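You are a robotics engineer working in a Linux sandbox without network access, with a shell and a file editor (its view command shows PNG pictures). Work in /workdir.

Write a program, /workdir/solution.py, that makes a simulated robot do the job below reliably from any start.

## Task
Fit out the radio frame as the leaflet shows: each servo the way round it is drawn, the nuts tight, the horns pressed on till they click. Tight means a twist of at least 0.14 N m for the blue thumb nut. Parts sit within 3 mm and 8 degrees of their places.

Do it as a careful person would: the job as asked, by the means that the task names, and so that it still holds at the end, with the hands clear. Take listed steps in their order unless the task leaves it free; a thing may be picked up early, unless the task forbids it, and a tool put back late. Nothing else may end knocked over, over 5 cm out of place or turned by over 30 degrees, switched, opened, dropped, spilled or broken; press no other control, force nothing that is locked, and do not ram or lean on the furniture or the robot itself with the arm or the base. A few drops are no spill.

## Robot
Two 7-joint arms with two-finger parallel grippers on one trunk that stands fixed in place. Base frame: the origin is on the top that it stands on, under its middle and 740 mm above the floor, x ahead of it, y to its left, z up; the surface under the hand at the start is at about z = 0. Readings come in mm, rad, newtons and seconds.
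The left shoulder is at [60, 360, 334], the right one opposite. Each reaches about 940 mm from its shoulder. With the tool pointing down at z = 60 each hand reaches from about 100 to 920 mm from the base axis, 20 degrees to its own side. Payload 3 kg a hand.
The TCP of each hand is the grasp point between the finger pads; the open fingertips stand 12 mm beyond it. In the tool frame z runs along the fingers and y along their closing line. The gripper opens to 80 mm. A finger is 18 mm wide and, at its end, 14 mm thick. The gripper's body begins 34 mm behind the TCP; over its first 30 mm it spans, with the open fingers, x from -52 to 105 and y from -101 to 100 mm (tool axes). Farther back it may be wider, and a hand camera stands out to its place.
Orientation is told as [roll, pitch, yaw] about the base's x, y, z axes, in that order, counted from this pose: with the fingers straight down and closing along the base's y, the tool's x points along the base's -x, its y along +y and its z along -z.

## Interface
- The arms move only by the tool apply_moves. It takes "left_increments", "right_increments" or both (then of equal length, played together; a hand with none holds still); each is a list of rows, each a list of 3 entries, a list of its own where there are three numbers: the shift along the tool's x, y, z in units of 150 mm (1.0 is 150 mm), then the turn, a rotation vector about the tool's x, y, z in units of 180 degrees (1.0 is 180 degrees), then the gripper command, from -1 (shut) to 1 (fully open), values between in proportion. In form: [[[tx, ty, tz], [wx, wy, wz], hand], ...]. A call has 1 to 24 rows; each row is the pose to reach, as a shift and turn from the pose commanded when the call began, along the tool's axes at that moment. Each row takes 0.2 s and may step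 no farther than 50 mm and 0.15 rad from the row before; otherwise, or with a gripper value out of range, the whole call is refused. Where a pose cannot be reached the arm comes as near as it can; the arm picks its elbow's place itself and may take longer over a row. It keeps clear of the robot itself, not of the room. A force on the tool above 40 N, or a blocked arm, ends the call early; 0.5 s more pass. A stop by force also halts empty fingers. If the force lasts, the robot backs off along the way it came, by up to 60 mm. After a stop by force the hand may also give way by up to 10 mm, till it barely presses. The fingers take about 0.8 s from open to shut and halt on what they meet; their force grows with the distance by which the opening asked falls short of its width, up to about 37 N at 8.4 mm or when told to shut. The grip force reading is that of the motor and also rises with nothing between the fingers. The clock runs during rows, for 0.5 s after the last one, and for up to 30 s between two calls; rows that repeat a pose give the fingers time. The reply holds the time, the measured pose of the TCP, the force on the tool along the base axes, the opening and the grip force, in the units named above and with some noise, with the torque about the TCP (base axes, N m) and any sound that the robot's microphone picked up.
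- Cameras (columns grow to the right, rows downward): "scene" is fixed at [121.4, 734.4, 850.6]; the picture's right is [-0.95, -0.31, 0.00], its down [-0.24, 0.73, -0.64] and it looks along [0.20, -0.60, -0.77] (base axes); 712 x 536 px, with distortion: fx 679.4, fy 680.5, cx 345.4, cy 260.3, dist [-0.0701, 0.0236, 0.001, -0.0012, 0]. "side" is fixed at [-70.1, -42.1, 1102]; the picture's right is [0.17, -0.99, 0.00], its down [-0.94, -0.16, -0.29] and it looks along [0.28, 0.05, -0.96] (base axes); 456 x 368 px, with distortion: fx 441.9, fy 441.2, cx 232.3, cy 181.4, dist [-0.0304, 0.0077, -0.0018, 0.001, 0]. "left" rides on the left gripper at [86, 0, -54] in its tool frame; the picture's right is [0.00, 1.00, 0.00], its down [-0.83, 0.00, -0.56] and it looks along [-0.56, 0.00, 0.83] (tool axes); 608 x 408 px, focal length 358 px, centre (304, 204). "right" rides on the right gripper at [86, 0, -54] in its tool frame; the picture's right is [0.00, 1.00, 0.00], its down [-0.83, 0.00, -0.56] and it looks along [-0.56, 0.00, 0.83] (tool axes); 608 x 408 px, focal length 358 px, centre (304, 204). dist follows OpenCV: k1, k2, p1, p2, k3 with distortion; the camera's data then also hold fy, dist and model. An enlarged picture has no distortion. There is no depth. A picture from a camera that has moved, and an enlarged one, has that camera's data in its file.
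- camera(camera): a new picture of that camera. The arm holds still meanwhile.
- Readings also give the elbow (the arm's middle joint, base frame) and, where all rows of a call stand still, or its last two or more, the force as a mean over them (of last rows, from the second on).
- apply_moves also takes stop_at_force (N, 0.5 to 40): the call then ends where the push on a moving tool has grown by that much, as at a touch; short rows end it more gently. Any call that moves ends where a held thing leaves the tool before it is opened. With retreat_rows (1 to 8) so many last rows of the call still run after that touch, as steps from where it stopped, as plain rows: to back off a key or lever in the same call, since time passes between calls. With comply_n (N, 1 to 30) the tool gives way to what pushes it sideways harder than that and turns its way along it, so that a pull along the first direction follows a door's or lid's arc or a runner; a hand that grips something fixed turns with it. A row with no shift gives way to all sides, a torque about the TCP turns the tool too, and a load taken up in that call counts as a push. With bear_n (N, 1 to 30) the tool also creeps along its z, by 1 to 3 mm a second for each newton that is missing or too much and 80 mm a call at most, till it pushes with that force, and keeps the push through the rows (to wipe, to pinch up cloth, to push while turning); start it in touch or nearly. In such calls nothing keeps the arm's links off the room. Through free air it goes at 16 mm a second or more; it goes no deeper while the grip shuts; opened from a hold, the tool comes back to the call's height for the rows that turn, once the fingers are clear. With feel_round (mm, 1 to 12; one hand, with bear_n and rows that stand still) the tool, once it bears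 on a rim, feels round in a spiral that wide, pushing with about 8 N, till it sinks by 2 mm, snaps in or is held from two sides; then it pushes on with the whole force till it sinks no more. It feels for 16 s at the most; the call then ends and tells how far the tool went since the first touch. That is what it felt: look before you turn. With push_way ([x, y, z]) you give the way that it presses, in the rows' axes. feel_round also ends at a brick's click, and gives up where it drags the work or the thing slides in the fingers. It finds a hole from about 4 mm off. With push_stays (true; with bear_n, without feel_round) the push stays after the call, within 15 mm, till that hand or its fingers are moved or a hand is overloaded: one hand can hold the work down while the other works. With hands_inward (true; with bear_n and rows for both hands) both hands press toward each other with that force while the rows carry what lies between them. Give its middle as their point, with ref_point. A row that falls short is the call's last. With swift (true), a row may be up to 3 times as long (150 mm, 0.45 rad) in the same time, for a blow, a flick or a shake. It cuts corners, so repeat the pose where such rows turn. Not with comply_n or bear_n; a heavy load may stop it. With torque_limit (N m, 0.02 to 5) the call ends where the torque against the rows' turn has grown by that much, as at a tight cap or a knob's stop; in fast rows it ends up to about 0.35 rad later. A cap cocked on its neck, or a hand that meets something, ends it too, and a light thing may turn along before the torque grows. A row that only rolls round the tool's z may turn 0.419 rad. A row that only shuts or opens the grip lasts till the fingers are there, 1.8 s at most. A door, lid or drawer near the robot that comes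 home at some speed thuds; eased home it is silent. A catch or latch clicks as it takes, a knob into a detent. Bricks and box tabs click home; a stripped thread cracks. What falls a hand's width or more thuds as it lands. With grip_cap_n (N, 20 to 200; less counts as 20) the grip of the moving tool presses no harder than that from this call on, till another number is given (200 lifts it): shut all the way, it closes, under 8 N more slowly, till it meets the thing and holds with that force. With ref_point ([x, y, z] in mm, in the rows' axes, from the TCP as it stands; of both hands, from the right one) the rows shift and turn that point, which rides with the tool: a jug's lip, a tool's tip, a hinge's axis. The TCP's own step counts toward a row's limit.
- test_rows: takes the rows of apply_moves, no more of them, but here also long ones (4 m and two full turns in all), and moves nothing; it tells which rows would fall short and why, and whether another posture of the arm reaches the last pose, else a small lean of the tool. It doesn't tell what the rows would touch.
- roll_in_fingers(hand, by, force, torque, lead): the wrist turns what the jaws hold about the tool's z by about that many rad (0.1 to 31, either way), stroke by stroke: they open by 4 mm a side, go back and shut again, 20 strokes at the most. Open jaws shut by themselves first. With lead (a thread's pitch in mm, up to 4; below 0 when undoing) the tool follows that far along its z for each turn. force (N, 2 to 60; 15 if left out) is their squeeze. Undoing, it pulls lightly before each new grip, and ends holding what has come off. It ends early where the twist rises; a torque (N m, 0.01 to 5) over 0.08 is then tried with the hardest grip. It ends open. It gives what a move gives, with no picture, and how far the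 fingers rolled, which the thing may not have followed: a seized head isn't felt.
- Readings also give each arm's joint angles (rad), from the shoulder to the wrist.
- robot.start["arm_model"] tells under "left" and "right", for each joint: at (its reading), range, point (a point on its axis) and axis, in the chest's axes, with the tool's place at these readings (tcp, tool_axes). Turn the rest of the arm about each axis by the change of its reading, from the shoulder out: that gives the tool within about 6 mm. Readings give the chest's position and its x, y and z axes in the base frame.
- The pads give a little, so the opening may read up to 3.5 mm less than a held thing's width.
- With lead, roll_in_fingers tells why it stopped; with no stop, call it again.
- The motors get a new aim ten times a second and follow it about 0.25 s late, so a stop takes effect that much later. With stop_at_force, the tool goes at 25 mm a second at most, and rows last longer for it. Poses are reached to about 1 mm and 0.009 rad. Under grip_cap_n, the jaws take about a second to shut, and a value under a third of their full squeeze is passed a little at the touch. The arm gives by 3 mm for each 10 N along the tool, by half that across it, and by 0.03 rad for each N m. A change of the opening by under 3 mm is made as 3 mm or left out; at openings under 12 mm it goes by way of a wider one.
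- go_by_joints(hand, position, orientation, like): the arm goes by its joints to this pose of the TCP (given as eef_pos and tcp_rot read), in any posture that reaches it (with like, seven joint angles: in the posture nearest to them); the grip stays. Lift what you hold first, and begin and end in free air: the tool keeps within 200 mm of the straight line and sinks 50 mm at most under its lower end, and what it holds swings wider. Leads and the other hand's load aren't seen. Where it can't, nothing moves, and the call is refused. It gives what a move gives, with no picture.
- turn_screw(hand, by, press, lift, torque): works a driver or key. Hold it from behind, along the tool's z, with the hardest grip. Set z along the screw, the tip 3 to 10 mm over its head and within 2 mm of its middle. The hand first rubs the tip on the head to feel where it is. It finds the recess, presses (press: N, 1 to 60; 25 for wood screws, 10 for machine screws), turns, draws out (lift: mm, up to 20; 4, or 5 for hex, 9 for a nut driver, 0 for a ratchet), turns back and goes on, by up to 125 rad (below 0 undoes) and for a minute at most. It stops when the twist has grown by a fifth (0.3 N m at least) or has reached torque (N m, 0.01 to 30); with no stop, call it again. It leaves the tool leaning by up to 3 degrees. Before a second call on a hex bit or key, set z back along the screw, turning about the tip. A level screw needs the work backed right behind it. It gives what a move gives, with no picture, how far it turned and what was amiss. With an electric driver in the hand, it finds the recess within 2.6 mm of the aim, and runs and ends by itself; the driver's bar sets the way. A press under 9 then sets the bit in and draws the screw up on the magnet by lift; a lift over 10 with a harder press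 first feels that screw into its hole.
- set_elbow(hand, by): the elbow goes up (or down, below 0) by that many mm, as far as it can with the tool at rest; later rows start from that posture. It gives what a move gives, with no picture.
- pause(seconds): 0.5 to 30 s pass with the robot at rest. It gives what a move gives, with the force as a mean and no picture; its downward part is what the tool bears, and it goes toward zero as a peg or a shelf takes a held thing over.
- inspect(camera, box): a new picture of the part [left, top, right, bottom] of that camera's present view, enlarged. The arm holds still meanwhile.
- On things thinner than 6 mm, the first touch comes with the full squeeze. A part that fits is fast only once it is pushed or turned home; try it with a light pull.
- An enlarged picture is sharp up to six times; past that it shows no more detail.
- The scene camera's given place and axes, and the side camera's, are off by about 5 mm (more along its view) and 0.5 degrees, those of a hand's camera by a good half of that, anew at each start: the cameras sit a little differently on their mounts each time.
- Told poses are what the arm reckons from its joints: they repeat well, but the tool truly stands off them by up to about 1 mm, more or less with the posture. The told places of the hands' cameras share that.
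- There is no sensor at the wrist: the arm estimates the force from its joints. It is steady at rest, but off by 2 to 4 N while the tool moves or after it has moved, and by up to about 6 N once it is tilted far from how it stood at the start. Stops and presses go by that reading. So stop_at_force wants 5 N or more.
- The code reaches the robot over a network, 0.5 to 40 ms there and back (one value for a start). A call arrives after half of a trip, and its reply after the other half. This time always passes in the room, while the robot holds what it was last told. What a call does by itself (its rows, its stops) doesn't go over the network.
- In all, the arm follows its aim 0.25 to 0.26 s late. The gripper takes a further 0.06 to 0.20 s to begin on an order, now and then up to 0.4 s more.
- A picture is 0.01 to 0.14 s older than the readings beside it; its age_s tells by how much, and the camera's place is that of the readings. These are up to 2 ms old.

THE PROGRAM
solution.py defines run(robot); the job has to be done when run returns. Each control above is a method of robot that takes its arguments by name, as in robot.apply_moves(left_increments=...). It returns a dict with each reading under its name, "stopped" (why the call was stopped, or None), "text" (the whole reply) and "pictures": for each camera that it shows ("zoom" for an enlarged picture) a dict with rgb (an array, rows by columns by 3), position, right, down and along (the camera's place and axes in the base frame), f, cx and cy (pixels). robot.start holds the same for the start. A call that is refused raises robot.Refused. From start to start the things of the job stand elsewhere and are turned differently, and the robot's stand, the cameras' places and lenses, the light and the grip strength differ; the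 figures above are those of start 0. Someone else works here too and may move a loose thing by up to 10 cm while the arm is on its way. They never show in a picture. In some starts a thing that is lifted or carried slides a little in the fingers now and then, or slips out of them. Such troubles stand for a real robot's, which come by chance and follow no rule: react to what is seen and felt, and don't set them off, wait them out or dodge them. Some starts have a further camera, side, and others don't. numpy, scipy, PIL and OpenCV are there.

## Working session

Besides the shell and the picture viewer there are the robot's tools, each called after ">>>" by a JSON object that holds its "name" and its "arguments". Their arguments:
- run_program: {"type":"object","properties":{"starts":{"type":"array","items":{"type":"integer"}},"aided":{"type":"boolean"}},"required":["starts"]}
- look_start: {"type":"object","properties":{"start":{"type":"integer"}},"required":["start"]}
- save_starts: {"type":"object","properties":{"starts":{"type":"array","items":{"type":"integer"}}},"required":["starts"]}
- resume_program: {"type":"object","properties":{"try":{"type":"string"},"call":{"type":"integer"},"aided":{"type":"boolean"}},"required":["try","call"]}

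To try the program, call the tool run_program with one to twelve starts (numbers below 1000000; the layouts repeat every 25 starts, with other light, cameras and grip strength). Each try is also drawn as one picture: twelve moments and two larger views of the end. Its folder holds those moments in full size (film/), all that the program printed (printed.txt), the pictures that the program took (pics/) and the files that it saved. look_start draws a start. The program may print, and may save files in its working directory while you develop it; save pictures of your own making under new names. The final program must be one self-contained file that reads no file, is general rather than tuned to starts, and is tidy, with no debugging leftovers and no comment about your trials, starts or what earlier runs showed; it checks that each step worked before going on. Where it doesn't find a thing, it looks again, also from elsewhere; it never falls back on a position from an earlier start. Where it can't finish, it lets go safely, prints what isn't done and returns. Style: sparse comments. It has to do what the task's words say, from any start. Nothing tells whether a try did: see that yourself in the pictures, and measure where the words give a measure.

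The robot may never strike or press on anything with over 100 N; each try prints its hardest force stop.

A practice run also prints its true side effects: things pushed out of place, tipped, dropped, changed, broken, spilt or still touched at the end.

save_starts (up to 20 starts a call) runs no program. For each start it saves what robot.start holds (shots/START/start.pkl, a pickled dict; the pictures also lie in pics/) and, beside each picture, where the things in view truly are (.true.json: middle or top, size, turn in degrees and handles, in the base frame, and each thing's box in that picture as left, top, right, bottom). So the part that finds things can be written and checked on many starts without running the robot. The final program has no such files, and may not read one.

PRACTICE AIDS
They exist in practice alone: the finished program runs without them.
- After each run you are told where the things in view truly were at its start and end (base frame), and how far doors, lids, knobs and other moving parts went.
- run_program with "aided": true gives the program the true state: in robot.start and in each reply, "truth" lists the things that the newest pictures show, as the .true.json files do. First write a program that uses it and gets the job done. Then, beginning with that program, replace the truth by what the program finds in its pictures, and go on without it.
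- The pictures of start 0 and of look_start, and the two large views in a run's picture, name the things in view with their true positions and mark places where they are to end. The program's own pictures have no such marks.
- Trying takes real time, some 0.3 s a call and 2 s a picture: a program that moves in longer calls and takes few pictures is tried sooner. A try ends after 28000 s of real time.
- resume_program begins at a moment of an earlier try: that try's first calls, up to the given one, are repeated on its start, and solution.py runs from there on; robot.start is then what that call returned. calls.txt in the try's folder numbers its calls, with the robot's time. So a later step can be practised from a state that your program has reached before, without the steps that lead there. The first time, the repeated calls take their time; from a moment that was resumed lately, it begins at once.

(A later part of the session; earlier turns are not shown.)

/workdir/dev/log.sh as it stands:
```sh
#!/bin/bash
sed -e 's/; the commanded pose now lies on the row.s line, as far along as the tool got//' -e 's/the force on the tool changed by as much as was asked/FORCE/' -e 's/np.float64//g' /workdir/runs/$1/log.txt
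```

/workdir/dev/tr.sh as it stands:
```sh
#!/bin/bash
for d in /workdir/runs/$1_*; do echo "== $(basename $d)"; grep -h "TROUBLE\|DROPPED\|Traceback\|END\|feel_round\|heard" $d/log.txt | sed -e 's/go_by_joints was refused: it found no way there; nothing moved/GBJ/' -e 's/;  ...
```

```bash
cd /workdir && cat src/f_bench.py
```

```text
# ---------------------------------------------------------------- finding things on the bench

FAR = 3000
SURE = .62
TABLE = block((-FAR, FAR), (-FAR, FAR), (-100, 0))
CLUTTER = block((-FAR, FAR), (-FAR, FAR), (-100, 70))
MAT = block((-140, 140), (-370, 370), (-30, 0))
BENCH_TOP = block((-340, 330), (-640, 660), (-30, 100))
PEG = [post(0, 0, 6, (-12, -.5))]
RACKS = [block((x - 5, x + 5), (-23, 23), (-12, -.5)) for x in (-55, 55)]
FITTED_FRAME = block((-30, 30), (-150, 205), (-40, 10))
FRAME_SOLIDS = ([block((-x, x), y, (-40, 0)) for x, y in ((50, (-135, 180)), (41, (-172, 205)), (30, (205, 226)))]
                + [block((-27, 27), (RECEIVER_AT - 17, RECEIVER_AT + 17), (0, 6)),
                   block((-40, 40), (BATTERY_AT - 21, BATTERY_AT + 21), (0, 8)), post(0, WEIGHT_AT, 16, (0, 8))]
                + [post(x, y, 3, (0, 24)) for x, y in STUDS])


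def surroundings(x, right, left):
    """The wall on the right, the next table on the left and the shelf above, as room to keep out of."""
    return [block((-FAR, FAR), (-FAR, right), (0, FAR)), block((-FAR, FAR), (left, FAR), (0, 120)),
            block((x, FAR), (-FAR, FAR), (720, FAR))]


class Part:
    def __init__(self, kind, T, score):
        self.kind, self.T, self.score = kind, T, score
        self.seat, self.turned = None, 0.

    @property
    def centre(self):
        return self.kind.centre(self.T)

    def solids(self):
        return self.kind.shape.placed(self.T)


class Bench:
    """What is known of the things in front of the robot, and the looks that find it out."""

    def __init__(self, rig):
        self.rig = rig
        self.parts, self.stands, self.last_seen = [], [], []
        self.frame = self.mat = self.shaft_sides = None
        self.room = surroundings(305, -517, 520)
        self.leaflet = [block((450, FAR), (-FAR, FAR), (0, 130)), block((520, FAR), (-FAR, FAR), (0, 268))]
        self.whim, self.visited, self.unlucky, self.frame_lost = 0., [], [], False

    def fixed(self, without=None):
        solids = [TABLE] + self.stands
        if self.frame is not None:
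            solids += [MAT.moved(self.mat)] + [solid.moved(self.frame) for solid in FRAME_SOLIDS]
        return solids + [s for p in self.parts if p.seat is not None and p is not without for s in p.solids()]

    def loose(self, without=None):
        solids = self.room + self.leaflet + self.rig.body
        return solids + [s for p in self.parts if p.seat is None and p is not without for s in p.solids()]

    def bounds(self, stooping=False):
        """What the arms keep clear of on their way from place to place, or where they reach down."""
        ground = [CLUTTER.moved(shift(z=-32)), FITTED_FRAME.moved(self.frame)] if stooping else [CLUTTER]
        return ground + self.room + self.leaflet

    def screens(self, point, without=None, radius=90):
        return [s for s in self.fixed(without)[1:] + self.loose(without) if s.distance(point) < radius]

    def levels(self, point, without=None):
        """The heights at which something may rest near a point, lowest first."""
        inset = -MAT.moved(self.mat @ shift(z=15)).distance(np.r_[point[:2], MAT_TOP])
        solids = [s.moved(self.frame) for s in FRAME_SOLIDS] + [s for p in self.parts if p is not without for s in p.solids()]
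        tops = [s.T[2, 3] + np.abs(s.T[2, :3]) @ s.half for s in solids if s.distance(np.r_[point[:2], s.T[2, 3]]) < 10]
        return [0.] * int(inset < 14) + [MAT_TOP, STAND_TOP] * int(inset > -5) + sorted(tops)

    def go(self, hand, q):
        self.visited = [(hand, self.rig.arms[hand].tool_poses(q)[0])]
        self.rig.travel(hand, q, self.bounds())

    def misgivings(self, hand, T):
        """An extra cost that makes a new attempt differ from those that failed."""
        return self.whim * self.rig.chance.random() + sum(
            3 * ramp(np.dot(apart(T, failed), (1 / 40, 3)), 1, 0) for by, failed in self.unlucky if by == hand)

    def best_posture(self, choices):
        """Of (cost, hand, tool pose) choices the easiest one, as (hand, tool pose, joints)."""
        rig, best = self.rig, (np.inf,)
        choices = [(cost + .6 * (hand != rig.active) + self.misgivings(hand, T), hand, T) for cost, hand, T in choices]
        for cost, hand, T in sorted(choices, key=lambda choice: choice[0]):
            spheres = rig.hand_spheres(hand)
            if cost < best[0] and clearance(carry(T, spheres[:, :3]), spheres[:, 3], self.bounds() + rig.body) > 16:
                found = rig.posture(hand, T, self.bounds())
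                if found and cost + found[0] < best[0]:
                    best = (cost + found[0], hand, T, found[1])
        if len(best) == 1:
            raise Trouble('no arm gets there')
        return best[1:]

    def vantage(self, point, distance, slants, hands=HANDS, yaws=range(0, 360, 30), unlike=(), without=None):
        """Brings a camera to look at a point, at one of the slants from the vertical; returns its hand."""
        choices, screens = [], [s for s in self.screens(point, without, 300) if s.distance(point) > 12]
        for hand, yaw, slant, farther in itertools.product(hands, yaws, slants, (0, 60, 130)):
            T = turn_z(yaw * DEG) @ turn_y((CAMERA_SLANT - slant) * DEG) @ DOWN
            camera = T @ self.rig.camera[hand]
            eye = point - (distance + farther) * camera[:3, 2]
            apart_by = min([np.arccos(camera[:3, 2] @ view.T[:3, 2] - 1e-9) for view in unlike] + [np.pi]) / DEG
            if apart_by > 22:
                hidden = any(solid.hides(point[None], eye, 6)[0] for solid in screens)
                cost = .15 * slants.index(slant) + farther / 100 + 3 * hidden + 1.5 * ramp(apart_by, 45, 22)
                choices.append((cost, hand, shift(*eye - camera[:3, 3]) @ T))
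        hand, _, q = self.best_posture(choices)
        self.go(hand, q)
        return hand

    # -- the mat, the frame and the leaflet

    def take_stock(self):
        views = self.persist(self.overview)
        for hand in HANDS:
            self.persist(self.calibrate, hand)
            for view in views[hand]:
                view.T = view.tool @ self.rig.camera[hand]
        self.spot_mat(views['left'] + views['right'], self.frame)
        self.persist(self.read_leaflet)
        self.search(KIT)

    def persist(self, step, *arguments):
        """Tries a look again, from other places, if it fails."""
        for whim in (0., 1., 2., 3.):
            self.whim = whim
            try:
                return step(*arguments)
            except Trouble as trouble:
                reason = trouble
            finally:
                self.whim = 0.
        raise reason

    def overview(self):
        rig, views = self.rig, {}
        for hand, side in (('right', -1), ('left', 1)):
            views[hand] = [rig.look(self.vantage(np.array([310., side * y, 0]), 430, (0, 12, 24), [hand],
                                                 range(-60, 61, 30))) for y in (310, 70)]
            white = np.float32(white_of(views[hand]))
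            rig.white[hand] = rig.white[hand] * white
            for view in views[hand]:
                view.rgb, view.cache = view.rgb / white, {}
        frame = self.spot_frame(views['left'] + views['right'])
        self.spot_mat(views['left'] + views['right'], frame)
        x, y = self.mat[:2, 3]
        self.frame, self.room = frame, surroundings(x + 15, y - 665, y + 665)
        self.leaflet = [solid.moved(shift(x - 300)) for solid in self.leaflet]
        rig.choose_parking(self.bounds())
        return views

    def spot_mat(self, views, frame):
        mats = [T for T in footprint(views, 'green', MAT_TOP) if apart(T, frame)[0] < 250]
        if not mats:
            raise Trouble('the mat is not to be seen')
        self.mat = mats[0] @ turn_z(np.pi * (mats[0][0, 0] < 0))

    def spot_frame(self, views):
        found = []
        for patch, way in itertools.product(footprint(views, 'wood', FRAME_TOP), (0, np.pi)):
            T = patch @ turn_z(way) @ shift(y=-27)
            view = max(views, key=lambda v: v.sees(carry(T, FRAME.edges[:, :3])).sum())
            poses = [T @ turn_z(angle * DEG) for angle in range(-8, 9, 2)]
            T = fit(FRAME, sweep(FRAME, np.zeros(3), poses, [view], 130, 3.)[0][1], [view], (6, 4, 2, 1.5), LEVEL)
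            found.append((edge_share(FRAME, T, view), T))
        share, T = max(found, key=lambda entry: entry[0], default=(0, None))
        if share < .45:
            raise Trouble('the radio frame is not to be seen')
        return T

    def move_frame(self, T):
        for part in self.parts:
            if part.seat is not None:
                part.T = T @ inv(self.frame) @ part.T
        self.frame = T

    def find_frame(self):
        self.move_frame(self.spot_frame([self.rig.look(self.vantage(self.frame[:3, 3], 400, (0, 12, 24)))]))
        self.frame_lost = False

    def track_frame(self, views, screens=()):
        """Follows a small slide of the frame; returns its pose as this camera sees it."""
        screens = [*screens, *(s for p in self.parts if p.seat is not None for s in p.solids())]

        def from_start(slide, reaches):
            T = fit(FRAME, self.frame @ slide, views, reaches, LEVEL, screens=screens)
            seen = fit(FRAME, T, views, (1, .8, .6), (1, 1, .3, .002, .002, .002), screens=screens)
            return edge_share(FRAME, seen, views[0], screens) - .01 * apart(T, self.frame)[0], T, seen

        fits = [from_start(shift(), (1.5, 1))]
        if fits[0][0] < .85:
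            fits += [from_start(shift(x, y), (4, 3, 2, 1)) for x in (-4, 0, 4) for y in (-4, 0, 4)]
        share, T, seen = max(fits, key=lambda entry: entry[0])
        if share < .55:
            self.frame_lost = True
            raise Trouble('the radio frame has moved')
        self.move_frame(shift(*T[:2, 3], FRAME_TOP) @ turn_z(heading(T)))
        return seen

    def calibrate(self, hand):
        rig, views = self.rig, []
        shoulder = rig.arms[hand].shoulder
        point = min(carry(self.frame, np.outer(np.arange(-80, 141, 20), Y)),
                    key=lambda p: abs(norm((p - shoulder)[:2]) - 430))
        outward = np.arctan2(*(point - shoulder)[1::-1]) / DEG
        for yaw, slant in ((-90, 24), (0, 0), (0, 24), (0, 44), (90, 24)):
            self.vantage(point, 190, (slant, slant - 8, slant + 8), [hand], outward + yaw + np.array([0, -10, 10]))
            views.append(rig.look(hand))
        start = fit(FRAME, self.frame, views, (12, 8), LEVEL)
        mount, T = calibrate(FRAME, start, views, (14, 12, 10, 8, 8, 6, 5, 4, 3, 2, 1.5, 1, .8))
        if min(edge_share(FRAME, fit(FRAME, T, [view], (1,), LEVEL), view) for view in views) < .7:
            raise Trouble('the radio frame does not look as it should')
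        rig.camera[hand], self.frame = mount, shift(*T[:2, 3], FRAME_TOP) @ turn_z(heading(T))

    def read_leaflet(self):
        """Finds the leaflet behind the mat, and from its plan view on which side each servo's shaft goes."""
        behind = self.mat @ shift(170, 0, -MAT_TOP)
        hand = self.vantage(carry(behind @ SHEET, (110, 0, 0)), 440, (44, 52, 36), yaws=(0, -15, 15))
        view = self.rig.look(hand)
        poses = [behind @ shift(0, y) @ turn_z(yaw * DEG) @ SHEET for y in range(-160, 161, 40) for yaw in range(-6, 7, 2)]
        fits = [fit(LEAFLET, T, [view], (10, 6, 4, 2), LEVEL)
                for _, T in sweep(LEAFLET, 150 * X, poses, [view], 50, 2.5)[:4]]
        sheet = max(fits, key=lambda T: edge_share(LEAFLET, T, view))
        self.shaft_sides = shaft_sides(self.rig.look(hand, carry(sheet, PLAN_AT), 95), sheet)
        self.leaflet = [block((-2, 299), (-212, 212), (-130, 2)).moved(sheet)]

    # -- the loose parts

    def missing(self, kinds, score=0.):
        return [kind for kind in kinds if sum(p.kind is kind and p.score > score for p in self.parts) < KIT[kind]]

    def note(self, new):
        """Lists a part, unless a likelier one is known to be there; tells whether it did."""
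        rivals = [p for p in self.parts if norm((p.centre - new.centre) * (1, 1, .4)) < 16
                  and (p.kind is new.kind or p.seat is None)]
        if all(p.score < new.score for p in rivals):
            self.parts = [p for p in self.parts if p not in rivals] + [new]
        return new in self.parts

    def forget(self, part):
        self.parts.remove(part)
        self.last_seen = [np.r_[part.centre[:2], MAT_TOP]]

    def search(self, kinds):
        """Looks over the bench, and again from elsewhere, until all parts of these kinds are found."""
        near = carry(self.mat, [(-10, -300, 0), (0, -60, 0), (-110, 130, 0), (-10, 340, 0)])
        far = carry(self.mat, [(-120, 520, 0), (120, 520, 0), (-190, 0, 0), (110, -480, 0), (-110, -480, 0)])
        here = self.last_seen[0] if self.last_seen else self.rig.tool(self.rig.active)[:3, 3]
        near, far = (sorted(spots, key=lambda spot: norm(spot - here)) for spots in (near, far))
        looks = ([(spot, 330, (0, 12, 24), True) for spot in self.last_seen]
                 + [(spot, 420, (0, 12, 24), bool(self.last_seen)) for spot in near + far]
                 + [(spot, 330, (34, 44, 24), True) for spot in self.last_seen + near + far])
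        self.last_seen = []
        for spot, distance, slants, thorough in looks:
            if not self.missing(kinds):
                return
            with suppress(Trouble):
                self.scan(self.vantage(spot, distance, slants), distance, thorough)

    def scan(self, hand, distance, thorough):
        """Takes one look, and a closer one at each spot that has the colour of a missing part."""
        def known():
            return [solid for part in self.parts if part.score > SURE for solid in part.solids()]

        whole = self.rig.look(hand)
        frame = [solid.moved(self.frame) for solid in FRAME_SOLIDS]
        blobs = whole.blobs(distance, self.rig.body + self.leaflet + known() + ([] if thorough else frame))
        for clue in ('red', 'blue', 'yellow', 'white', 'lime', 'black'):
            kinds, misses = [kind for kind in KIT if clue in kind.clues], 0
            size = max(kind.radius for kind in kinds)
            for uv in blobs[clue]:
                spot = whole.on_level(uv, FRAME_TOP + 10)
                if min(solid.distance(spot) for solid in frame) > 11:
                    spot = whole.on_level(uv, 22)
                if misses > 2 + 2 * thorough + 2 * (clue == 'black') or not self.missing(kinds, SURE):
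                    break
                if (BENCH_TOP.moved(self.mat).distance(spot) > 0 or not whole.inside(uv, 8)
                        or whole.covered(uv[None], known(), 5.)[0]):
                    continue
                view = self.rig.look(hand, spot, 3.2 * size)
                view.screens += [solid for solid in known() if solid.distance(spot) < 2 * size + 30]
                found = [Part(kind, *kind.recognise([view], spot, max(kind.radius, 16), self.levels(spot), (), tumbled))
                         for kind in kinds for tumbled in {False, thorough}]
                part = max(found, key=lambda part: part.score)
                shown = view.sees(carry(part.T, part.kind.skin[:, :3])).mean()
                part.score *= min(shown + (.4 if thorough else .1), 1) ** 2
                misses += not (part.score > (.45 if thorough else .55) and self.note(part))

    def measure(self, part, again=True):
        """Fixes a part's pose from two sides."""
        kind, views = part.kind, []
        for _ in range(2):
            hand = self.vantage(part.centre, max(195, 160 + kind.radius), (34, 44, 24, 10, 55), unlike=views, without=part)
            views.append(self.rig.look(hand, part.centre, 2 * kind.radius + 36))
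        levels, screens = self.levels(part.centre, part), self.screens(part.centre, part)
        T, score = kind.recognise(views, part.centre, 20, levels, screens)
        if score < .62:
            T, score = max((T, score), kind.recognise(views, part.centre, 20, levels, screens, True),
                           key=lambda entry: entry[1])
        if again and .3 < score < .7 and norm(kind.centre(T) - part.centre) > 12:
            part.T = T
            return self.measure(part, False)
        alone = [likeness(kind.shape, fit(kind.shape, T, [view], play=LEVEL, screens=screens), [view], screens)
                 for view in views]
        if score < .45 or min(alone) < .3:
            self.forget(part)
            raise Trouble(f'the {kind.name} is not where it was')
        part.T, part.score = T, 1.
        if abs(kind.bottom(T) - STAND_TOP) < .5:
            under = shift(*part.centre[:2], STAND_TOP) @ turn_z(heading(T))
            self.stands += [solid.moved(under) for solid in (PEG if kind.round else RACKS)]


def shaft_sides(view, sheet):
    """Reads the plan view: its nuts give the scale, its battery the nose, and its horns the shafts."""
    x, y = np.meshgrid(np.arange(-30, 30, .25), np.arange(-55, 55, .25), indexing='ij')
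    grid = np.stack([x, y, 0 * x], -1) + PLAN_AT

    def colour(points):
        return sample(view.blurred(1), view.project(carry(sheet, points)))

    picture = colour(grid)
    paper = np.median(picture.reshape(-1, 3), 0)
    hue, saturation = hue_and_saturation(picture * paper.mean() / paper)
    blue = np.uint8((np.abs(hue) > 145 * DEG) & (saturation > .15))
    count, _, stats, middles = cv2.connectedComponentsWithStats(cv2.morphologyEx(blue, cv2.MORPH_CLOSE, np.ones((3, 3))))
    largest = 1 + np.argsort(-stats[1:, cv2.CC_STAT_AREA])[:4]
    if count < 5 or stats[largest, cv2.CC_STAT_AREA].min() < 50:
        raise Trouble('the plan on the leaflet is not to be seen')
    nuts = grid[0, 0] + .25 * np.c_[middles[largest, ::-1], np.zeros(4)]
    middle = nuts.mean(0)
    scale = np.abs(nuts - middle).mean(0) / (*STUDS[-1], 1)

    def drawn(x, y):
        return colour(middle + scale * (np.array([x, y, 0]) + 3 * rot(2, np.arange(6))[:, :, 0])).mean(0)

    greenness = [end[1] / end[0] for end in (drawn(0, BATTERY_AT), drawn(0, -BATTERY_AT))]
    nose = 1 if greenness[0] > greenness[1] else -1
    light = {y: np.log(drawn(16 * nose, y * nose).sum() / drawn(-16 * nose, y * nose).sum()) for y in SLOTS}
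    if abs(scale[0] / scale[1] - 1) > .2 or min(map(abs, light.values())) < .3:
        raise Trouble('the plan on the leaflet cannot be read')
    return {y: int(np.sign(value)) for y, value in light.items()}
```

```bash
cd /workdir && cat src/e_rig.py src/d_parts.py
```

```text
# ---------------------------------------------------------------- the robot

PARKED = np.array([0, -1.17, 0, 2.52, 0, 1.79, 0])
FOLDED = np.array([0, -1.1, 0, 2.82, 0, 1.42, 0])
READY = np.array([0, -.6, 0, 2.65, 0, 1.09, 0])
JOINT_WEIGHTS = np.array([1, 1.5, 1, 1, .5, .5, .3])
NO_LOAD = np.zeros((0, 4))


def shortest_path(nodes, clear):
    """Joins the first posture to the second by way of the others, testing only the steps that matter."""
    length = norm((nodes[:, None] - nodes) * JOINT_WEIGHTS) + .25
    length[1, 1] = 0
    queue, reached = [(0., 0., [0])], set()
    while queue:
        _, gone, path = heapq.heappop(queue)
        last = path[-1]
        if last in reached or (last and not clear(*nodes[path[-2:]])):
            continue
        if last == 1:
            return nodes[path]
        reached.add(last)
        for k in set(range(len(nodes))) - reached:
            heapq.heappush(queue, (gone + length[last, k] + length[k, 1], gone + length[last, k], path + [k]))
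    return None


class Rig:
    """Both arms and their cameras, with planned moves that keep clear of given solids."""

    def __init__(self, robot):
        self.robot, self.now = robot, robot.start
        chest = np.array(self.now['chest position'], float)
        self.arms = {hand: Arm(self.now['arm_model'][hand], chest) for hand in HANDS}
        self.lens = {hand: self.now['pictures'][hand] for hand in HANDS}
        self.camera = {hand: inv(self.tool(hand)) @ camera_pose(self.lens[hand]) for hand in HANDS}
        self.aim = {hand: self.tool(hand) for hand in HANDS}
        self.white = {hand: np.ones(3) for hand in HANDS}
        self.opening = {hand: 80. for hand in HANDS}
        self.load = {hand: NO_LOAD for hand in HANDS}
        self.trail = {hand: [] for hand in HANDS}
        self.parked, self.raised_from = {hand: FOLDED for hand in HANDS}, {}
        self.active, self.sounds, self.chance = 'left', '', np.random.default_rng(0)
        self.body = [post(0, 0, 54, (0, 42)), block((-115, 69), (-26, 26), (72, 116)),
                     block((-200, 0), (-30, 30), (0, 900))]
        for x, y, z in (arm.shoulder for arm in self.arms.values()):
            self.body += [post(x, y, 80, (0, 25)), post(x, y, 68, (0, z)),
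                          block((x - 155, x + 10), (y - 95, y + 95), (0, 110))]

    def call(self, name, **arguments):
        try:
            reply = getattr(self.robot, name)(**arguments)
        except self.robot.Refused as refusal:
            raise Trouble(f'{name} was refused: {refusal}') from None
        if 'left_eef_pos' in reply:
            self.now = reply
        self.sounds += f" {reply.get('heard') or ''}".rstrip()
        return reply

    def tool(self, hand):
        R = Rotation.from_euler('xyz', self.now[hand + '_tcp_rot']).as_matrix()
        return pose(R, self.now[hand + '_eef_pos']) @ DOWN

    def joints(self, hand):
        return np.array(self.now[hand + '_joint angles'], float)

    def gap(self, hand):
        return self.now[hand + '_finger_gap']

    def force(self, hand):
        return np.array(self.now[hand + '_ft_force'], float)

    # -- planning

    def hand_spheres(self, hand):
        return np.vstack([PALM, finger_spheres(self.gap(hand)), self.load[hand]])

    def arm_gaps(self, hand, q, solids, twin_at):
        """For each posture, the links' clearance from the solids, and from the berth that the robot gives itself."""
        own, twin = self.arms[hand].sphere_centres(q), self.arms[other(hand)].sphere_centres(twin_at)
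        wide = RADII + BERTHS

        def between(first, others):
            return (norm(own[:, first:, None] - others[:, None]) - wide[first:, None] - wide[:others.shape[1]]).min((1, 2))

        outer = clearance(own[:, 4:len(LINKS)], LINKS[4:, 5], solids + self.body) - 8
        return outer, np.min([between(11, own[:, :5]) - 5, between(4, twin),
                              clearance(own[:, 9:], wide[9:] + 20, self.body[3:]),
                              clearance(own[:, 4:], RADII[4:] + 8, self.body[:3])], 0)

    def posture(self, hand, T, solids, near=None, pull=.12):
        """The least awkward clear posture for a pose, as (cost, joints), or None."""
        arm, best = self.arms[hand], (np.inf, None)
        q = arm.postures(T)
        strain = arm.strain(q)
        cost = strain + pull * norm(q - (self.joints(hand) if near is None else near))
        order = np.argsort(cost)
        order = order[strain[order] < 2.2]
        for some in (order[:1], order[1:25:2], order[25::3]):
            some = some[cost[some] < best[0] - .1]
            if len(some):
                outer, inner = self.arm_gaps(hand, q[some], solids, self.parked[other(hand)])
                total = np.where((outer > 10) & (inner > -20), cost[some] + 12 * ramp(inner, 35, -20) ** 2, np.inf)
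                best = min(best, (total.min(), q[some[total.argmin()]]), key=lambda entry: entry[0])
        return None if best[1] is None else best

    def whole_gap(self, hand, q, solids, twin_at):
        T, spheres = self.arms[hand].tool_poses(q), self.hand_spheres(hand)
        outer, inner = self.arm_gaps(hand, q, solids, twin_at)
        return np.minimum(clearance(spread(T, spheres), spheres[:, 3], solids + self.body), outer + 6), inner

    def choose_parking(self, solids):
        for hand, inward in zip(HANDS, (.2, .8)):
            lifts = [np.linspace(FOLDED, PARKED, 8) + turn * np.eye(7)[0] for turn in np.linspace(inward, -.5, 14)]
            self.parked[hand] = max(lifts, key=lambda q: min(self.whole_gap(hand, q, solids, PARKED)[0].min(), 12))[-1]

    def route(self, hand, goal, solids):
        """Postures that lead to the goal in straight, clear joint moves."""
        arm, start = self.arms[hand], self.joints(hand)

        def gaps(q):
            return np.transpose(self.whole_gap(hand, q, solids, self.joints(other(hand))))

        def clear(a, b):
            q = np.linspace(a, b, int(np.abs(a - b)[:6].max() / .03 + abs(a - b)[6] / .15) + 3)
            z = arm.tool_poses(q)[:, 2, 3]
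            return z.min() > min(z[0], z[-1]) - 35 and np.all(gaps(q) > need)

        need = np.minimum(14, gaps(np.array([start, goal])).min(0) - 3)
        vias = [start + share * (goal - start) + rise * np.array([0, -1, 0, -.3, 0, 1.3, 0])
                for share in (0, .25, .5, .75, 1) for rise in (.1, .25, .5)]
        vias += [np.r_[end[0], shape[1:6], end[6]] for end in (start, goal) for shape in (READY, FOLDED)]
        for q in np.linspace(start, goal, 7):
            T = arm.tool_poses(q)[0]
            T[2, 3] = max(T[2, 3], 200)
            vias += sorted(arm.postures(T, .1), key=lambda lifted: norm(lifted - q))[:1]
        vias += self.trail[hand][-10:]
        chance, ready = self.chance, np.r_[READY[:6], goal[6]]
        for extra, slack in ((0, 0), (40, 0), (100, 8), (100, 12)):
            need = need - (slack / 4, slack)
            vias += list(chance.dirichlet((1, 1, 1), extra) @ (start, goal, ready) + chance.normal(0, .3, (extra, 7)))
            nodes = np.clip(vias, arm.limits[:, 0] + .08, arm.limits[:, 1] - .08)
            nodes = nodes[arm.tool_poses(nodes)[:, 2, 3] < 450]
            path = shortest_path(np.vstack([start, goal, nodes[np.all(gaps(nodes) > need + 4, 1)]]), clear)
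            if path is not None:
                return path
        raise Trouble(f'no clear way for the {hand} arm')

    # -- moving

    def hop(self, hand, a, b):
        """Goes from one posture to the next; what the robot refuses is done in halves, and at last by rows."""
        T = self.arms[hand].tool_poses(b)[0]
        try:
            reply = self.call('go_by_joints', hand=hand, position=T[:3, 3].tolist(), like=b.tolist(),
                              orientation=Rotation.from_matrix((T @ DOWN)[:3, :3]).as_euler('xyz').tolist())
            self.aim[hand] = self.tool(hand) if reply['stopped'] else T
        except Trouble:
            if np.max(np.abs(b - a) * JOINT_WEIGHTS) > .3:
                self.hop(hand, a, (a + b) / 2)
                return self.hop(hand, (a + b) / 2, b)
            self.check_reach(hand, T)
            reply = self.line(hand, T)
        if reply['stopped']:
            raise Trouble(reply['stopped'])

    def follow(self, hand, goal, solids):
        if hand in self.raised_from:
            self.line(hand, self.raised_from.pop(hand), 40)
        path = self.route(hand, goal, solids)
        for first, last in zip(path, path[1:]):
            legs = np.linspace(first, last, int(np.abs(last - first)[:6].max() / 1.2) + 2)
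            for a, b in zip(legs, legs[1:]):
                self.hop(hand, a, b)
                self.trail[hand].append(a)

    def park(self, hand, solids):
        T = self.arms[hand].tool_poses(self.parked[hand])[0]
        if apart(T, self.tool(hand))[0] > 10:
            self.follow(hand, np.r_[self.parked[hand][0], FOLDED[1:]], solids)
            self.raised_from[hand] = self.aim[hand]
            self.line(hand, T, 40)

    def travel(self, hand, goal, solids):
        """Takes an arm to a posture, with the other one parked out of its way."""
        self.park(other(hand), solids)
        self.active = hand
        self.follow(hand, goal, solids)

    def increments(self, hand, steps):
        command = float(np.clip(self.opening[hand] / 40 - 1, -1, 1))
        return {hand + '_increments': [[(T[:3, 3] / 150).tolist(), (rotvec(T) / np.pi).tolist(), command] for T in steps]}

    def steps_to(self, hand, goal, stride):
        way = inv(self.aim[hand]) @ goal
        d = np.r_[way[:3, 3], rotvec(way)]
        n = int(np.clip(np.ceil(max(norm(d[:3]) / stride, norm(d[3:]) / .12)), 1, 24))
        return [twist(d * i / n) for i in range(1, n + 1)]

    def check_reach(self, hand, goal):
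        if 'fall short' in self.call('test_rows', **self.increments(hand, self.steps_to(hand, goal, 20)))['text']:
            raise Trouble(f'the {hand} hand would fall short')

    def rows(self, hand, steps, **options):
        """Plays poses given in the tool's present axes."""
        reply = self.call('apply_moves', **self.increments(hand, steps), **options)
        if reply['stopped'] and 'as far along' in reply['stopped']:
            way = steps[-1][:3, 3]
            share = carry(inv(self.aim[hand]), self.tool(hand)[:3, 3]) @ way / max(way @ way, 1e-6)
            self.aim[hand] = self.aim[hand] @ twist(share * np.r_[way, rotvec(steps[-1])])
        elif reply['stopped'] or 'bear_n' in options or 'comply_n' in options:
            self.aim[hand] = self.tool(hand)
        else:
            self.aim[hand] = self.aim[hand] @ steps[-1]
        return reply

    def line(self, hand, goal, stride=20., **options):
        return self.rows(hand, self.steps_to(hand, goal, stride), **options)

    def grip(self, hand, opening, **options):
        self.opening[hand] = opening
        self.rows(hand, [np.eye(4)] * 2, **options)
        return self.gap(hand)

    # -- seeing

    def look(self, hand, centre=None, width=None):
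        """A picture from a hand's camera, enlarged to so many mm round a point if one is given."""
        tool = self.tool(hand)
        if centre is None:
            picture = self.call('camera', camera=hand)['pictures'][hand]
        else:
            whole = View(self.lens[hand], tool, self.camera[hand])
            centre = np.array(centre, float)
            size = whole.size * np.clip(width * whole.f / whole.depth(centre) / whole.size[1], 1 / 6, 1)
            corner = np.clip(whole.project(centre) - size / 2, 0, whole.size - size)
            picture = self.call('inspect', camera=hand, box=np.r_[corner, corner + size].tolist())['pictures']['zoom']
        fingers = [solid.moved(tool) for solid in finger_solids(self.gap(hand))]
        return View(picture, tool, self.camera[hand], fingers, self.white[hand])


# ---------------------------------------------------------------- the parts of the kit

SLOTS = (-34, 34, 0)
BAR_HOLES = (-82, 82)
STUDS = tuple(itertools.product((-27, 27), BAR_HOLES))
RECEIVER_AT, BATTERY_AT, WEIGHT_AT = -140, 142, 200
SHAFT_AT = 10
MAT_TOP, STAND_TOP, FRAME_TOP = 9., 21., 47.
SHEET = shift(z=2) @ turn_y(-62 * DEG)
PLAN_AT = np.array([64., -153., 0.])


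def servo_shape():
    shape = Shape()
    shape.box('grey', (-20, 20), (-10, 10), (0, 36.4), 1.2)
    shape.box('grey', (-27, 27), (-9, 9), (26.2, 28.7), .4)
    shape.drum('grey', SHAFT_AT, 0, 7.2, (36.4, 39.5))
    shape.drum('yellow', SHAFT_AT, 0, 3, (39, 43), .5, .6)
    for side in (-1, 1):
        shape.patch('purple', (-19, 19), 10 * side, (9, 22.7), (0, side, 0))
        shape.patch('purple', 20 * side, (-9, 9), (9, 22.7), (side, 0, 0))
        shape.panel('grey', (-13, 13), 10.1 * side, (9.5, 21), (0, side, 0))
        for z in (9, 22.7):
            shape.line((-19, 10 * side, z), (19, 10 * side, z), (0, side, 0), (0, side, 0))
            shape.line((20 * side, -9, z), (20 * side, 9, z), (side, 0, 0), (side, 0, 0))
    return shape


def bar_shape():
    shape = Shape(2.)
    shape.box('red', (-91, 91), (-6, 6), (0, 8), .5)
    for x in BAR_HOLES:
        shape.ring((x, 0, 8), 2.9)
        shape.ring((x, 0, 0), 2.9, (0, -1))
    return shape


def nut_shape():
    shape = Shape(1.)
    shape.drum('blue', 0, 0, 10.7, (4, 14), .6)
    shape.drum('blue', 0, 0, 6, (0, 4))
    shape.ring((0, 0, 14), 3.45)
    shape.ring((0, 0, 0), 3.45, (0, -1))
    return shape


def horn_shape():
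    shape = Shape(1.)
    shape.drum('grey', 0, 0, 11, (3.5, 9), .5)
    shape.drum('grey', 0, 0, 5.5, (0, 3.5))
    shape.ring((0, 0, 9.1), 2.2)
    shape.ring((0, 0, 0), 3.2, (0, -1))
    return shape


def receiver_shape():
    shape = Shape()
    shape.box('yellow', (-23, 23), (-13, 13), (0, 18), 2.5, .1)
    shape.strip(block((-18, 18), (-3.5, 3.5), (18, 18)))
    for end in (-1, 1):
        shape.panel('ink', 23.1 * end, (-9, 9), (8, 15), (end, 0, 0))
        shape.coat('ink', [(16.6 * end, y, 18) for y in (-2, 0, 2)] + [(15.5 * end, 0, 18)], UP)
    return shape


def battery_shape():
    shape = Shape(2.)
    shape.box('lime', (-36, 36), (-17, 17), (0, 22), 3.5, .1)
    shape.panel('grey', (-30.6, 30.6), (-13.75, 13.75), 22.1, UP)
    return shape


def weight_shape():
    shape = Shape(1.)
    shape.drum('yellow', 0, 0, 12, (0, 24), 1., .6)
    return shape


def frame_shape():
    """The frame about its middle slot, with the top of its plate at z = 0 and its nose along y."""
    shape = Shape(2.)

    def wall(corners, z, crease):
        corners = np.c_[corners, np.full(len(corners), z)]
        for a, b in zip(corners, np.roll(corners, -1, 0)):
            shape.line(a, b, UP, np.cross(b - a, UP), 0., crease)

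    def oblong(y, a, b):
        return [(a, y - b), (a, y + b), (-a, y + b), (-a, y - b)]

    side = [(34, -172), (50, -100), (50, 100), (46, 165), (28, 210), (14, 226)]
    wall(side + [(-x, y) for x, y in side[::-1]], 0, .5)
    for y in SLOTS:
        wall(oblong(y, 20.4, 10.4)[::-1], 0, .5)
    for y, a, b, height in ((RECEIVER_AT, 23.5, 13.5, 6), (BATTERY_AT, 36.5, 17.5, 8)):
        wall(oblong(y, a + 3.5, b + 3.5), height, 0.)
        wall(oblong(y, a, b)[::-1], height - 1.2, 0.)
    shape.ring((0, WEIGHT_AT, 7.6), 15.9, (1, 0), (0, 1), 0.)
    shape.ring((0, WEIGHT_AT, 6.9), 12.6, (-1, 0), (0, 1), 0.)
    for x, y in STUDS:
        shape.rods.append((x, y, 2.4, 11, 22))
    return shape


def leaflet_shape():
    """The leaflet in its own plane, with x up the sheet from the middle of its lower edge."""
    shape = Shape(6.)
    shape.outline([(0, -210, 0), (297, -210, 0), (297, 210, 0), (0, 210, 0)], UP)
    for y in (-102, 0, 102):
        shape.line((8, y, 0), (266, y, 0), UP, UP)
    shape.line((137, -204, 0), (137, 204, 0), UP, UP)
    return shape


def sphere_points(count):
    z = 1 - (2 * np.arange(count) + 1) / count
    return np.sqrt(1 - z * z)[:, None] * rot(2, 2.39996 * np.arange(count))[:, :, 0] + z[:, None] * UP


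# Spots of the finger pads that may take hold (tool x and z), and what each costs.
PAD_SPOTS = ((0, 7.5, 0), (0, 3, .15), (0, 9.7, .25), (6, 9.3, .7), (-6, 9.3, .7))
GRASP_ANGLES = np.add.outer((0, 90, 180, 270), (0, 15, 30, 35, 45, 50, 55, 60, 75)).ravel() * DEG


class Kind:
    """A sort of part: its looks, its symmetries, the ways it can lie and the ways it can be held.

    Each hold is a point between the pads, the axis along which they close, and the width there.
    """

    def __init__(self, name, shape, clues, spins, flips, ups, holds, entry):
        self.name, self.shape, self.clues, self.entry, self.round = name, shape, clues.split(), entry, spins > 2
        self.skin = shape.edges[:, [0, 1, 2, 12]]
        self.middle = UP * (self.skin[:, 2] + self.skin[:, 3]).max() / 2
        self.radius = (norm(self.skin[:, :3] - self.middle) + self.skin[:, 3]).max()
        self.turns = np.array([shift(*self.middle) @ turn_z(2 * np.pi * k / spins) @ turn_x(np.pi * flip)
                               @ shift(*-self.middle) for k in range(spins) for flip in range(flips)])
        self.ups = np.array(ups, float)
        grasps = [(shift(*point) @ pose(swing(Y, unit(axis))) @ turn_y(angle) @ turn_z(side) @ DOWN
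                   @ shift(-x, 0, -z), width, cost + .1 * rank)
                  for rank, (point, axis, width) in enumerate(holds) for angle in GRASP_ANGLES
                  for side in (0, np.pi) for x, z, cost in PAD_SPOTS]
        grasps = [(G, width, cost) for G, width, cost in grasps if self.fits_in_hand(G, width)]
        grasps, self.widths, self.costs = map(np.array, zip(*grasps))
        self.grasps = self.turns[:, None] @ grasps

    def fits_in_hand(self, G, width):
        spheres = np.vstack([PALM, finger_spheres(width + 3)])
        return clearance(carry(G, spheres[:, :3]), spheres[:, 3], self.shape.solids) > .7

    def centre(self, T):
        return carry(T, self.middle)

    def bottom(self, T):
        return (carry(T, self.skin[:, :3])[:, 2] - self.skin[:, 3]).min()

    def uprightness(self, T):
        return (T @ self.turns)[:, 2, 2].max()

    def tidy(self, T):
        """The same pose, with a leaning round part spun so that its y axis is level."""
        if self.round and abs(T[2, 2]) < .999:
            return T @ turn_z(np.arctan2(T[2, 1], T[2, 0]))
        return T

    def twin(self, T, like):
        """Of the poses that look the same as T, the one that is turned most like the given one."""
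        twins = T @ self.turns
        best = twins[np.einsum('nij,ij->n', twins[:, :3, :3], like[:3, :3]).argmax()]
        return pose(swing(like[:3, 2], best[:3, 2]) @ like[:3, :3], best[:3, 3]) if self.round else best

    def offsets(self, A, B):
        """Where the points of the part's surface are in pose A, counted from where they are in B."""
        return carry(self.twin(A, B), self.skin[:, :3]) - carry(B, self.skin[:, :3])

    def mismatch(self, A, B):
        return norm(self.offsets(A, B)).max()

    def distinct(self, ups):
        kept = []
        for up in ups:
            if all((self.turns[:, :3, :3] @ up @ known).max() < .975 for known in kept):
                kept.append(up)
        return kept

    def attitudes(self, centre, ups, count):
        """Poses about a centre, with each of the part's given directions upward, at so many headings."""
        return [shift(*centre) @ turn_z(yaw) @ pose(swing(up + 1e-7, UP)) @ shift(*-self.middle)
                for up in self.distinct(ups)
                for yaw in np.arange(1 if self.round and abs(up[2]) == 1 else count) * 2 * np.pi / count]

    def settled(self, T, levels):
        """The pose laid flat on the nearest level, or None if it is not nearly so."""
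        ups = (T @ self.turns)[:, :3, :3] @ self.ups.T
        up = max(ups.transpose(0, 2, 1).reshape(-1, 3), key=lambda way: way[2])
        flat = shift(*self.centre(T)) @ pose(swing(up, UP)) @ shift(*-self.centre(T)) @ T
        rise = min((level - self.bottom(flat) for level in levels), key=abs)
        return shift(z=rise) @ flat if self.mismatch(flat, T) < 1.6 + .03 * self.radius and abs(rise) < 4.5 else None

    def recognise(self, views, centre, span, levels, screens=(), tumbled=False):
        """The likeliest pose near a point, with its likeness; tumbled tries every attitude."""
        ups, grain = (sphere_points(100), 2.) if tumbled else (self.ups, 1.4)
        poses = self.attitudes(centre, ups, int(np.clip(2.2 * self.radius / grain, 16, 24 if tumbled else 144)))
        starts, found = [], []
        ranked = sweep(self.shape, self.middle, poses, views, span, grain)
        for score, T in ranked[:150]:
            if len(starts) == (14 if tumbled else 6) or score < .65 * ranked[0][0]:
                break
            if all(self.mismatch(T, known) > min(.4 * self.radius, 10) for known in starts):
                starts.append(T)
        starts.append(fit(self.shape, starts[0], views, (7, 6, 5), screens=screens))
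        for T in starts:
            T = fit(self.shape, T, views, (3.5, 2.5, 2, 1.5, 1, .6), screens=screens)
            odds, flat = self.odds(T), self.settled(T, levels)
            if flat is None:
                sunk = len(views) > 1 and self.bottom(T) < levels[0] - 3
                found.append((likeness(self.shape, T, views, screens) * odds * (.5 if sunk else .92), T))
            else:
                found.append((likeness(self.shape, T, views, screens) * odds * .93, flat))
                flat = fit(self.shape, flat, views, (1.5, .8, .5), LEVEL, screens=screens)
                found.append((likeness(self.shape, flat, views, screens) * odds, flat))
        score, T = max(found, key=lambda entry: entry[0])
        return self.tidy(T) if self.round else self.facing(T, views, screens), score

    def odds(self, T):
        return 1. if self.uprightness(T) > .8 else .92

    def facing(self, T, views, screens):
        """Of a pose and those half a turn from it, the one whose markings match best."""
        alone = [(fit(self.shape, T, [view], (1.2, .8, .5), LEVEL, screens=screens), [view]) for view in views]
        turns = [shift()] + [shift(*self.middle) @ pose(rot(i, np.pi)) @ shift(*-self.middle) for i in range(3)]
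        return T @ max(turns, key=lambda turn: self.odds(T @ turn) * sum(
            likeness(self.shape, seen @ turn, view, screens) for seen, view in alone))


SERVO = Kind('servo', servo_shape(), 'black', 1, 1, (Z, Y, -Y),
             [((0, 0, 34.5), X, 40), ((0, 0, 26), Y, 20), ((0, 0, 27.4), X, 54), ((0, 0, 11), X, 40),
              ((0, -5, 11), X, 40), ((0, 5, 11), X, 40), ((-11, -4, 18.2), Z, 36.4), ((-11, 4, 18.2), Z, 36.4),
              ((-12, 0, 31), Y, 20), ((12, 0, 31), Y, 20), ((0, 0, 10), Y, 20)], 25.8)
BAR = Kind('clamp bar', bar_shape(), 'red', 2, 2, (Z, Y), [((x, 0, 6.2), Y, 12) for x in (58, 30, 0, 76)], 21.6)
NUT = Kind('thumb nut', nut_shape(), 'blue', 12, 1, (Z, -Z, X),
           [((0, 0, 8.5), Y, 20.6), ((3, 0, 7), Z, 14), ((0, 0, 9), Y + .5 * Z, 22.5)], 8.5)
HORN = Kind('servo horn', horn_shape(), 'white', 12, 1, (Z, -Z, X),
            [((0, 0, 6.5), Y, 22), ((0, 0, 4), Y, 22), ((0, 0, 4.5), Z, 9), ((8, 0, 6.2), Z, 5.5)], 3.)
RECEIVER = Kind('receiver', receiver_shape(), 'yellow', 2, 1, (Z, -Z, Y),
                [((0, 0, 13), Y, 26), ((0, 0, 11), X, 46), ((0, 0, 9), Z, 18), ((15, 0, 14), Y, 26),
                 ((0, 7, 13.5), X, 46)], 6.)
BATTERY = Kind('battery', battery_shape(), 'white lime', 2, 1, (Z, -Z, Y),
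               [((0, 0, 15), Y, 34), ((0, 0, 13.5), X, 72), ((0, 0, 11), Z, 22), ((23, 0, 16), Y, 34)], 8.)
WEIGHT = Kind('nose weight', weight_shape(), 'yellow', 12, 2, (Z, X), [((0, 0, 16), Y, 24), ((0, 0, 12), Z, 24)], 8.)
KIT = {SERVO: 3, BAR: 2, NUT: 4, HORN: 3, RECEIVER: 1, BATTERY: 1, WEIGHT: 1}
FRAME, LEAFLET = frame_shape(), leaflet_shape()
```

```bash
cd /workdir && bash dev/tr.sh 030 150 | sed -n '121,220p'; cat dev/drop.py; cat dev/seg.sh
```

```text
[470 760] DROPPED thumb nut carry [ 292.7 -108.5  153.4]
[470 760] TROUBLE left the tool @ install put go travel follow hop last e0.92 k0.88
[546 863] DROPPED thumb nut lift [ 377.4 -127.7   73.6]
[546 863] TROUBLE the thumb nut is not in the fingers @ install install pick check_grip last e0.69 k0.69
[600 949]      apply_moves {'bear_n': 8, 'feel_round': 2.5} [304.0, 0.6, 75.8] F [2.1, -2.1, 2.7] g 18.8 {'stopped': 'stopped in row 2 (left hand): it
[609 961]      apply_moves {'bear_n': 8, 'feel_round': 3.5} [303.3, 0.6, 75.0] F [3.2, -1.9, 2.7] g 18.8 {'stopped': 'stopped in row 2 (left hand): it
[634 1001] DROPPED servo horn carry [319.4 -20.7 116.2]
[634 1001] TROUBLE left the tool @ install put go travel follow hop last e0.93 k0.93
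[668 1069]      apply_moves {'bear_n': 8, 'feel_round': 2.5} [280.2, -112.8, 74.7] F [0.3, 1.0, 4.1] g 20.8 {'stopped': 'stopped in row 2 (left hand):
[680 1087]      apply_moves {'stop_at_force': 28} [280.6, -112.6, 81.6] F [1.7, -1.0, 3.2] g 0.0 {'stopped': "stopped in row 13 (left hand): FORCE", '
[701 1124] DROPPED servo horn carry [324.7  76.2 124.2]
[701 1124] TROUBLE left the tool @ install put go travel follow hop last e0.93 k0.92
[731 1171]      apply_moves {'bear_n': 8, 'feel_round': 2.5} [279.9, -45.8, 76.9] F [0.0, 1.7, -0.4] g 20.8 {'stopped': 'stopped in row 2 (right hand)
[742 1186]      apply_moves {'stop_at_force': 20} [279.5, -42.2, 81.7] F [-0.9, -2.1, 3.7] g 0.0 {'stopped': "stopped in row 9 (right hand): FORCE", '
[767 1242]      apply_moves {'bear_n': 8, 'feel_round': 2.5} [244.8, -75.8, 72.8] F [-2.3, -4.6, 7.4] g 20.5 {'the right tool went since the first tou
[772 1247] TROUBLE the servo horn has moved @ install install put sight last e0.14 k0.11
[833 1343]      apply_moves {'stop_at_force': 20} [260.1, -77.6, 81.8] F [-0.2, -0.9, 2.7] g 0.0 {'stopped': "stopped in row 10 (left hand): FORCE", '
[854 1379] DROPPED receiver carry [ 268.8 -220.2  110.4]
[854 1379] TROUBLE left the tool @ install put go travel follow hop last e0.98 k0.79
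[910 1462] DROPPED battery carry [306.9  43.6 116.5]
[910 1462] TROUBLE left the tool @ install put go travel follow hop last e0.99 k0.99
[958 1524]      apply_moves {} [376.9, 225.4, 121.2] F [-0.6, 0.7, -0.9] g 31.4 {'heard': 'thud'}
[959 1526] DROPPED nose weight carry [376.9 225.4 121.2]
[959 1526] TROUBLE left the tool @ install put go travel follow hop last e0.96 k0.85
[969 1541] TROUBLE the nose weight is not where it was @ run run install install measure last e0.91 k0.71
[1001 1585] END real 2462.1618185043335 cpu 288.100993609
== 030_start44
[180 232] DROPPED servo carry [253.8 -31.5 145.1]
[180 232] TROUBLE left the tool @ install put go travel follow hop last e0.82 k0.79
[209 308] TROUBLE no hand can bring the servo to its place @ <module> run run install install last e0.96 k0.96
[213 325] TROUBLE no hand can bring the servo to its place @ <module> run run install install last e0.84 k0.84
[217 346] TROUBLE no hand can bring the servo to its place @ <module> run run install install last e0.82 k0.81
[221 362] TROUBLE the servo is not where it was @ run run install install measure last e0.70 k0.25
[242 429] TROUBLE the servo has moved @ install pick sight last e0.54 k0.14
[275 476] DROPPED clamp bar carry [ 260.1 -133.7  110.1]
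[275 476] TROUBLE left the tool @ install put go travel follow hop last e0.98 k0.98
[322 550]      apply_moves {} [354.8, -76.5, 108.0] F [-0.1, 0.8, -0.1] g 19.1 {'heard': 'thud'}
[323 551] DROPPED clamp bar carry [354.7 -76.6 107.8]
[323 551] TROUBLE left the tool @ install put go travel follow hop last e1.00 k1.00
[397 666]      apply_moves {} [318.8, -145.3, 163.2] F [0.1, 0.2, 0.3] g 27.2 {'heard': 'thud'}
[398 667] DROPPED thumb nut carry [ 318.8 -145.3  163.2]
[398 667] TROUBLE left the tool @ install put go travel follow hop last e0.90 k0.89
[448 736]      apply_moves {} [351.1, -246.9, 116.4] F [0.8, -1.2, -0.2] g 27.3 {'heard': 'thud'}
[449 737] DROPPED thumb nut carry [ 351.1 -246.8  116.4]
[449 737] TROUBLE left the tool @ install put go travel follow hop last e0.93 k0.93
[501 820]      apply_moves {} [466.4, 105.2, 144.5] F [0.1, -0.6, -1.0] g 27.4 {'heard': 'thud'}
[502 821] DROPPED thumb nut carry [466.4 105.2 144.4]
[502 821] TROUBLE left the tool @ install put go travel follow hop last e0.76 k0.76
[524 854] TROUBLE the thumb nut has moved @ install pick sight last e0.95 k0.33
[575 930] DROPPED servo horn lift [398.5 148.2  89.4]
[575 930] TROUBLE the servo horn is not in the fingers @ install install pick check_grip last e0.85 k0.85
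[613 985]      apply_moves {'stop_at_force': 20} [280.4, -110.0, 81.6] F [0.0, 0.0, 0.9] g 0.0 {'stopped': "stopped in row 10 (right hand): FORCE", 'h
[632 1016] DROPPED servo horn carry [304.4  42.9 126.5]
[632 1016] TROUBLE left the tool @ install put go travel follow hop last e0.85 k0.85
[675 1080]      apply_moves {'stop_at_force': 20} [280.3, -43.7, 83.0] F [1.0, 0.0, 2.0] g 0.0 {'stopped': "stopped in row 10 (left hand): FORCE", 'he
[707 1126] TROUBLE the servo horn has moved @ install install put sight last e0.25 k0.13
[715 1144] TROUBLE no hand can bring the servo horn to its place @ <module> run run install install last e0.67 k0.67
[731 1178] TROUBLE the servo horn does not come free @ run install install pick last e0.99 k0.92
[735 1182] TROUBLE the servo horn has slid too far in the fingers @ install recover free_hand put set_down approach last e0.94
[754 1211] TROUBLE the servo horn has slid too far in the fingers @ install install put insert approach last e0.93
[758 1217] TROUBLE the servo horn has slid too far in the fingers @ install recover free_hand put set_down approach last e0.92
[780 1250] TROUBLE something is in the way of the servo horn @ install install put insert approach last e0.57
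[787 1260] TROUBLE something is in the way of the servo horn @ install recover free_hand put set_down approach last e0.81
[810 1291] TROUBLE something is in the way of the servo horn @ install install put insert approach last e0.61
[819 1305] TROUBLE something is in the way of the servo horn @ install recover free_hand put set_down approach last e0.83
[841 1332] TROUBLE something is in the way of the servo horn @ install install put insert approach last e0.68
[848 1341] TROUBLE something is in the way of the servo horn @ install recover free_hand put set_down approach last e0.80
[867 1369] TROUBLE the servo horn has slid too far in the fingers @ install install put insert approach last e0.42
[871 1380] TROUBLE the servo horn has slid too far in the fingers @ install recover free_hand put set_down approach last e0.72
[883 1406] TROUBLE the servo horn is not where it was @ run install install measure measure last e0.67 k0.67
[883 1406] GAVE UP TROUBLE servo horn
[947 1497] TROUBLE the nose weight is not where it was @ run run install install measure last e0.94 k0.05
[968 1533]      apply_moves {} [308.6, 184.4, 119.8] F [1.0, 0.0, -0.8] g 31.1 {'heard': 'thud'}
[969 1535] DROPPED nose weight carry [308.6 184.3 119.7]
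[969 1535] TROUBLE left the tool @ install put go travel follow hop last e0.98 k0.83
[1019 1614] TROUBLE the nose weight has moved @ install install put sight last e0.96 k0.20
[1026 1629] END real 2541.9699347019196 cpu 364.11667194

# ---- drop harness
Job.tighten=lambda s,p,seat:None
_line=Rig.line; _hop=Rig.hop; D.rng=None; D.todo=None; D.k=-1
def fall(s,hand,what):
    s.grip(hand,min(80,s.gap(hand)+8)); s.grip(hand,0); log('DROPPED',D.job.carried[0].kind.name,what,s.tool(hand)[:3,3]); D.todo=None
def line(s,hand,goal,stride=20.,**o):
    if D.todo=='lift' and o.get('stop_at_force')==14 and D.job.carried:
        _line(s,hand,shift(*D.rng.normal(0,2,2),D.rng.uniform(25,55))@s.aim[hand],5); fall(s,hand,'lift')
        return {'stopped':'the held thing left the tool'}
    return _line(s,hand,goal,stride,**o)
def hop(s,hand,a,b):
    if D.todo=='carry' and D.job.carried and D.job.carried[1].hand==hand and np.allclose(b,D.job.carried[1].leave_posture):
        _hop(s,hand,a,a+(b-a)*D.rng.uniform(.25,1)); fall(s,hand,'carry'); raise Trouble('left the tool')
    return _hop(s,hand,a,b)
Rig.line=line; Rig.hop=hop
_install=Job.install
def install(s,kind,seat):
    if D.rng is None: D.rng=np.random.default_rng(int(abs(D.start['left_eef_pos'][0])*10+abs(s.rig.camera['left'][0,3])*1000))
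    D.todo=D.rng.choice(['lift','carry',None],p={SERVO:(0,.35,.65),BAR:(0,.6,.4),NUT:(.15,.45,.4),HORN:(.45,.45,.1)}.get(kind,(0,.6,.4)))
    try: _install(s,kind,seat)
    except Trouble as e: log('GAVE UP TROUBLE',kind.name)
Job.install=install
#!/bin/bash
# seg.sh run from to
echo "== $1"; /workdir/dev/log.sh $1 | awk -v a=$2 -v b=$3 '{n=substr($1,2)+0; if(n>=a&&n<=b)print}' | grep -v "TROUBLE go_by" | sed -e 's/  */ /g' | cut -c1-${4:-190}
```

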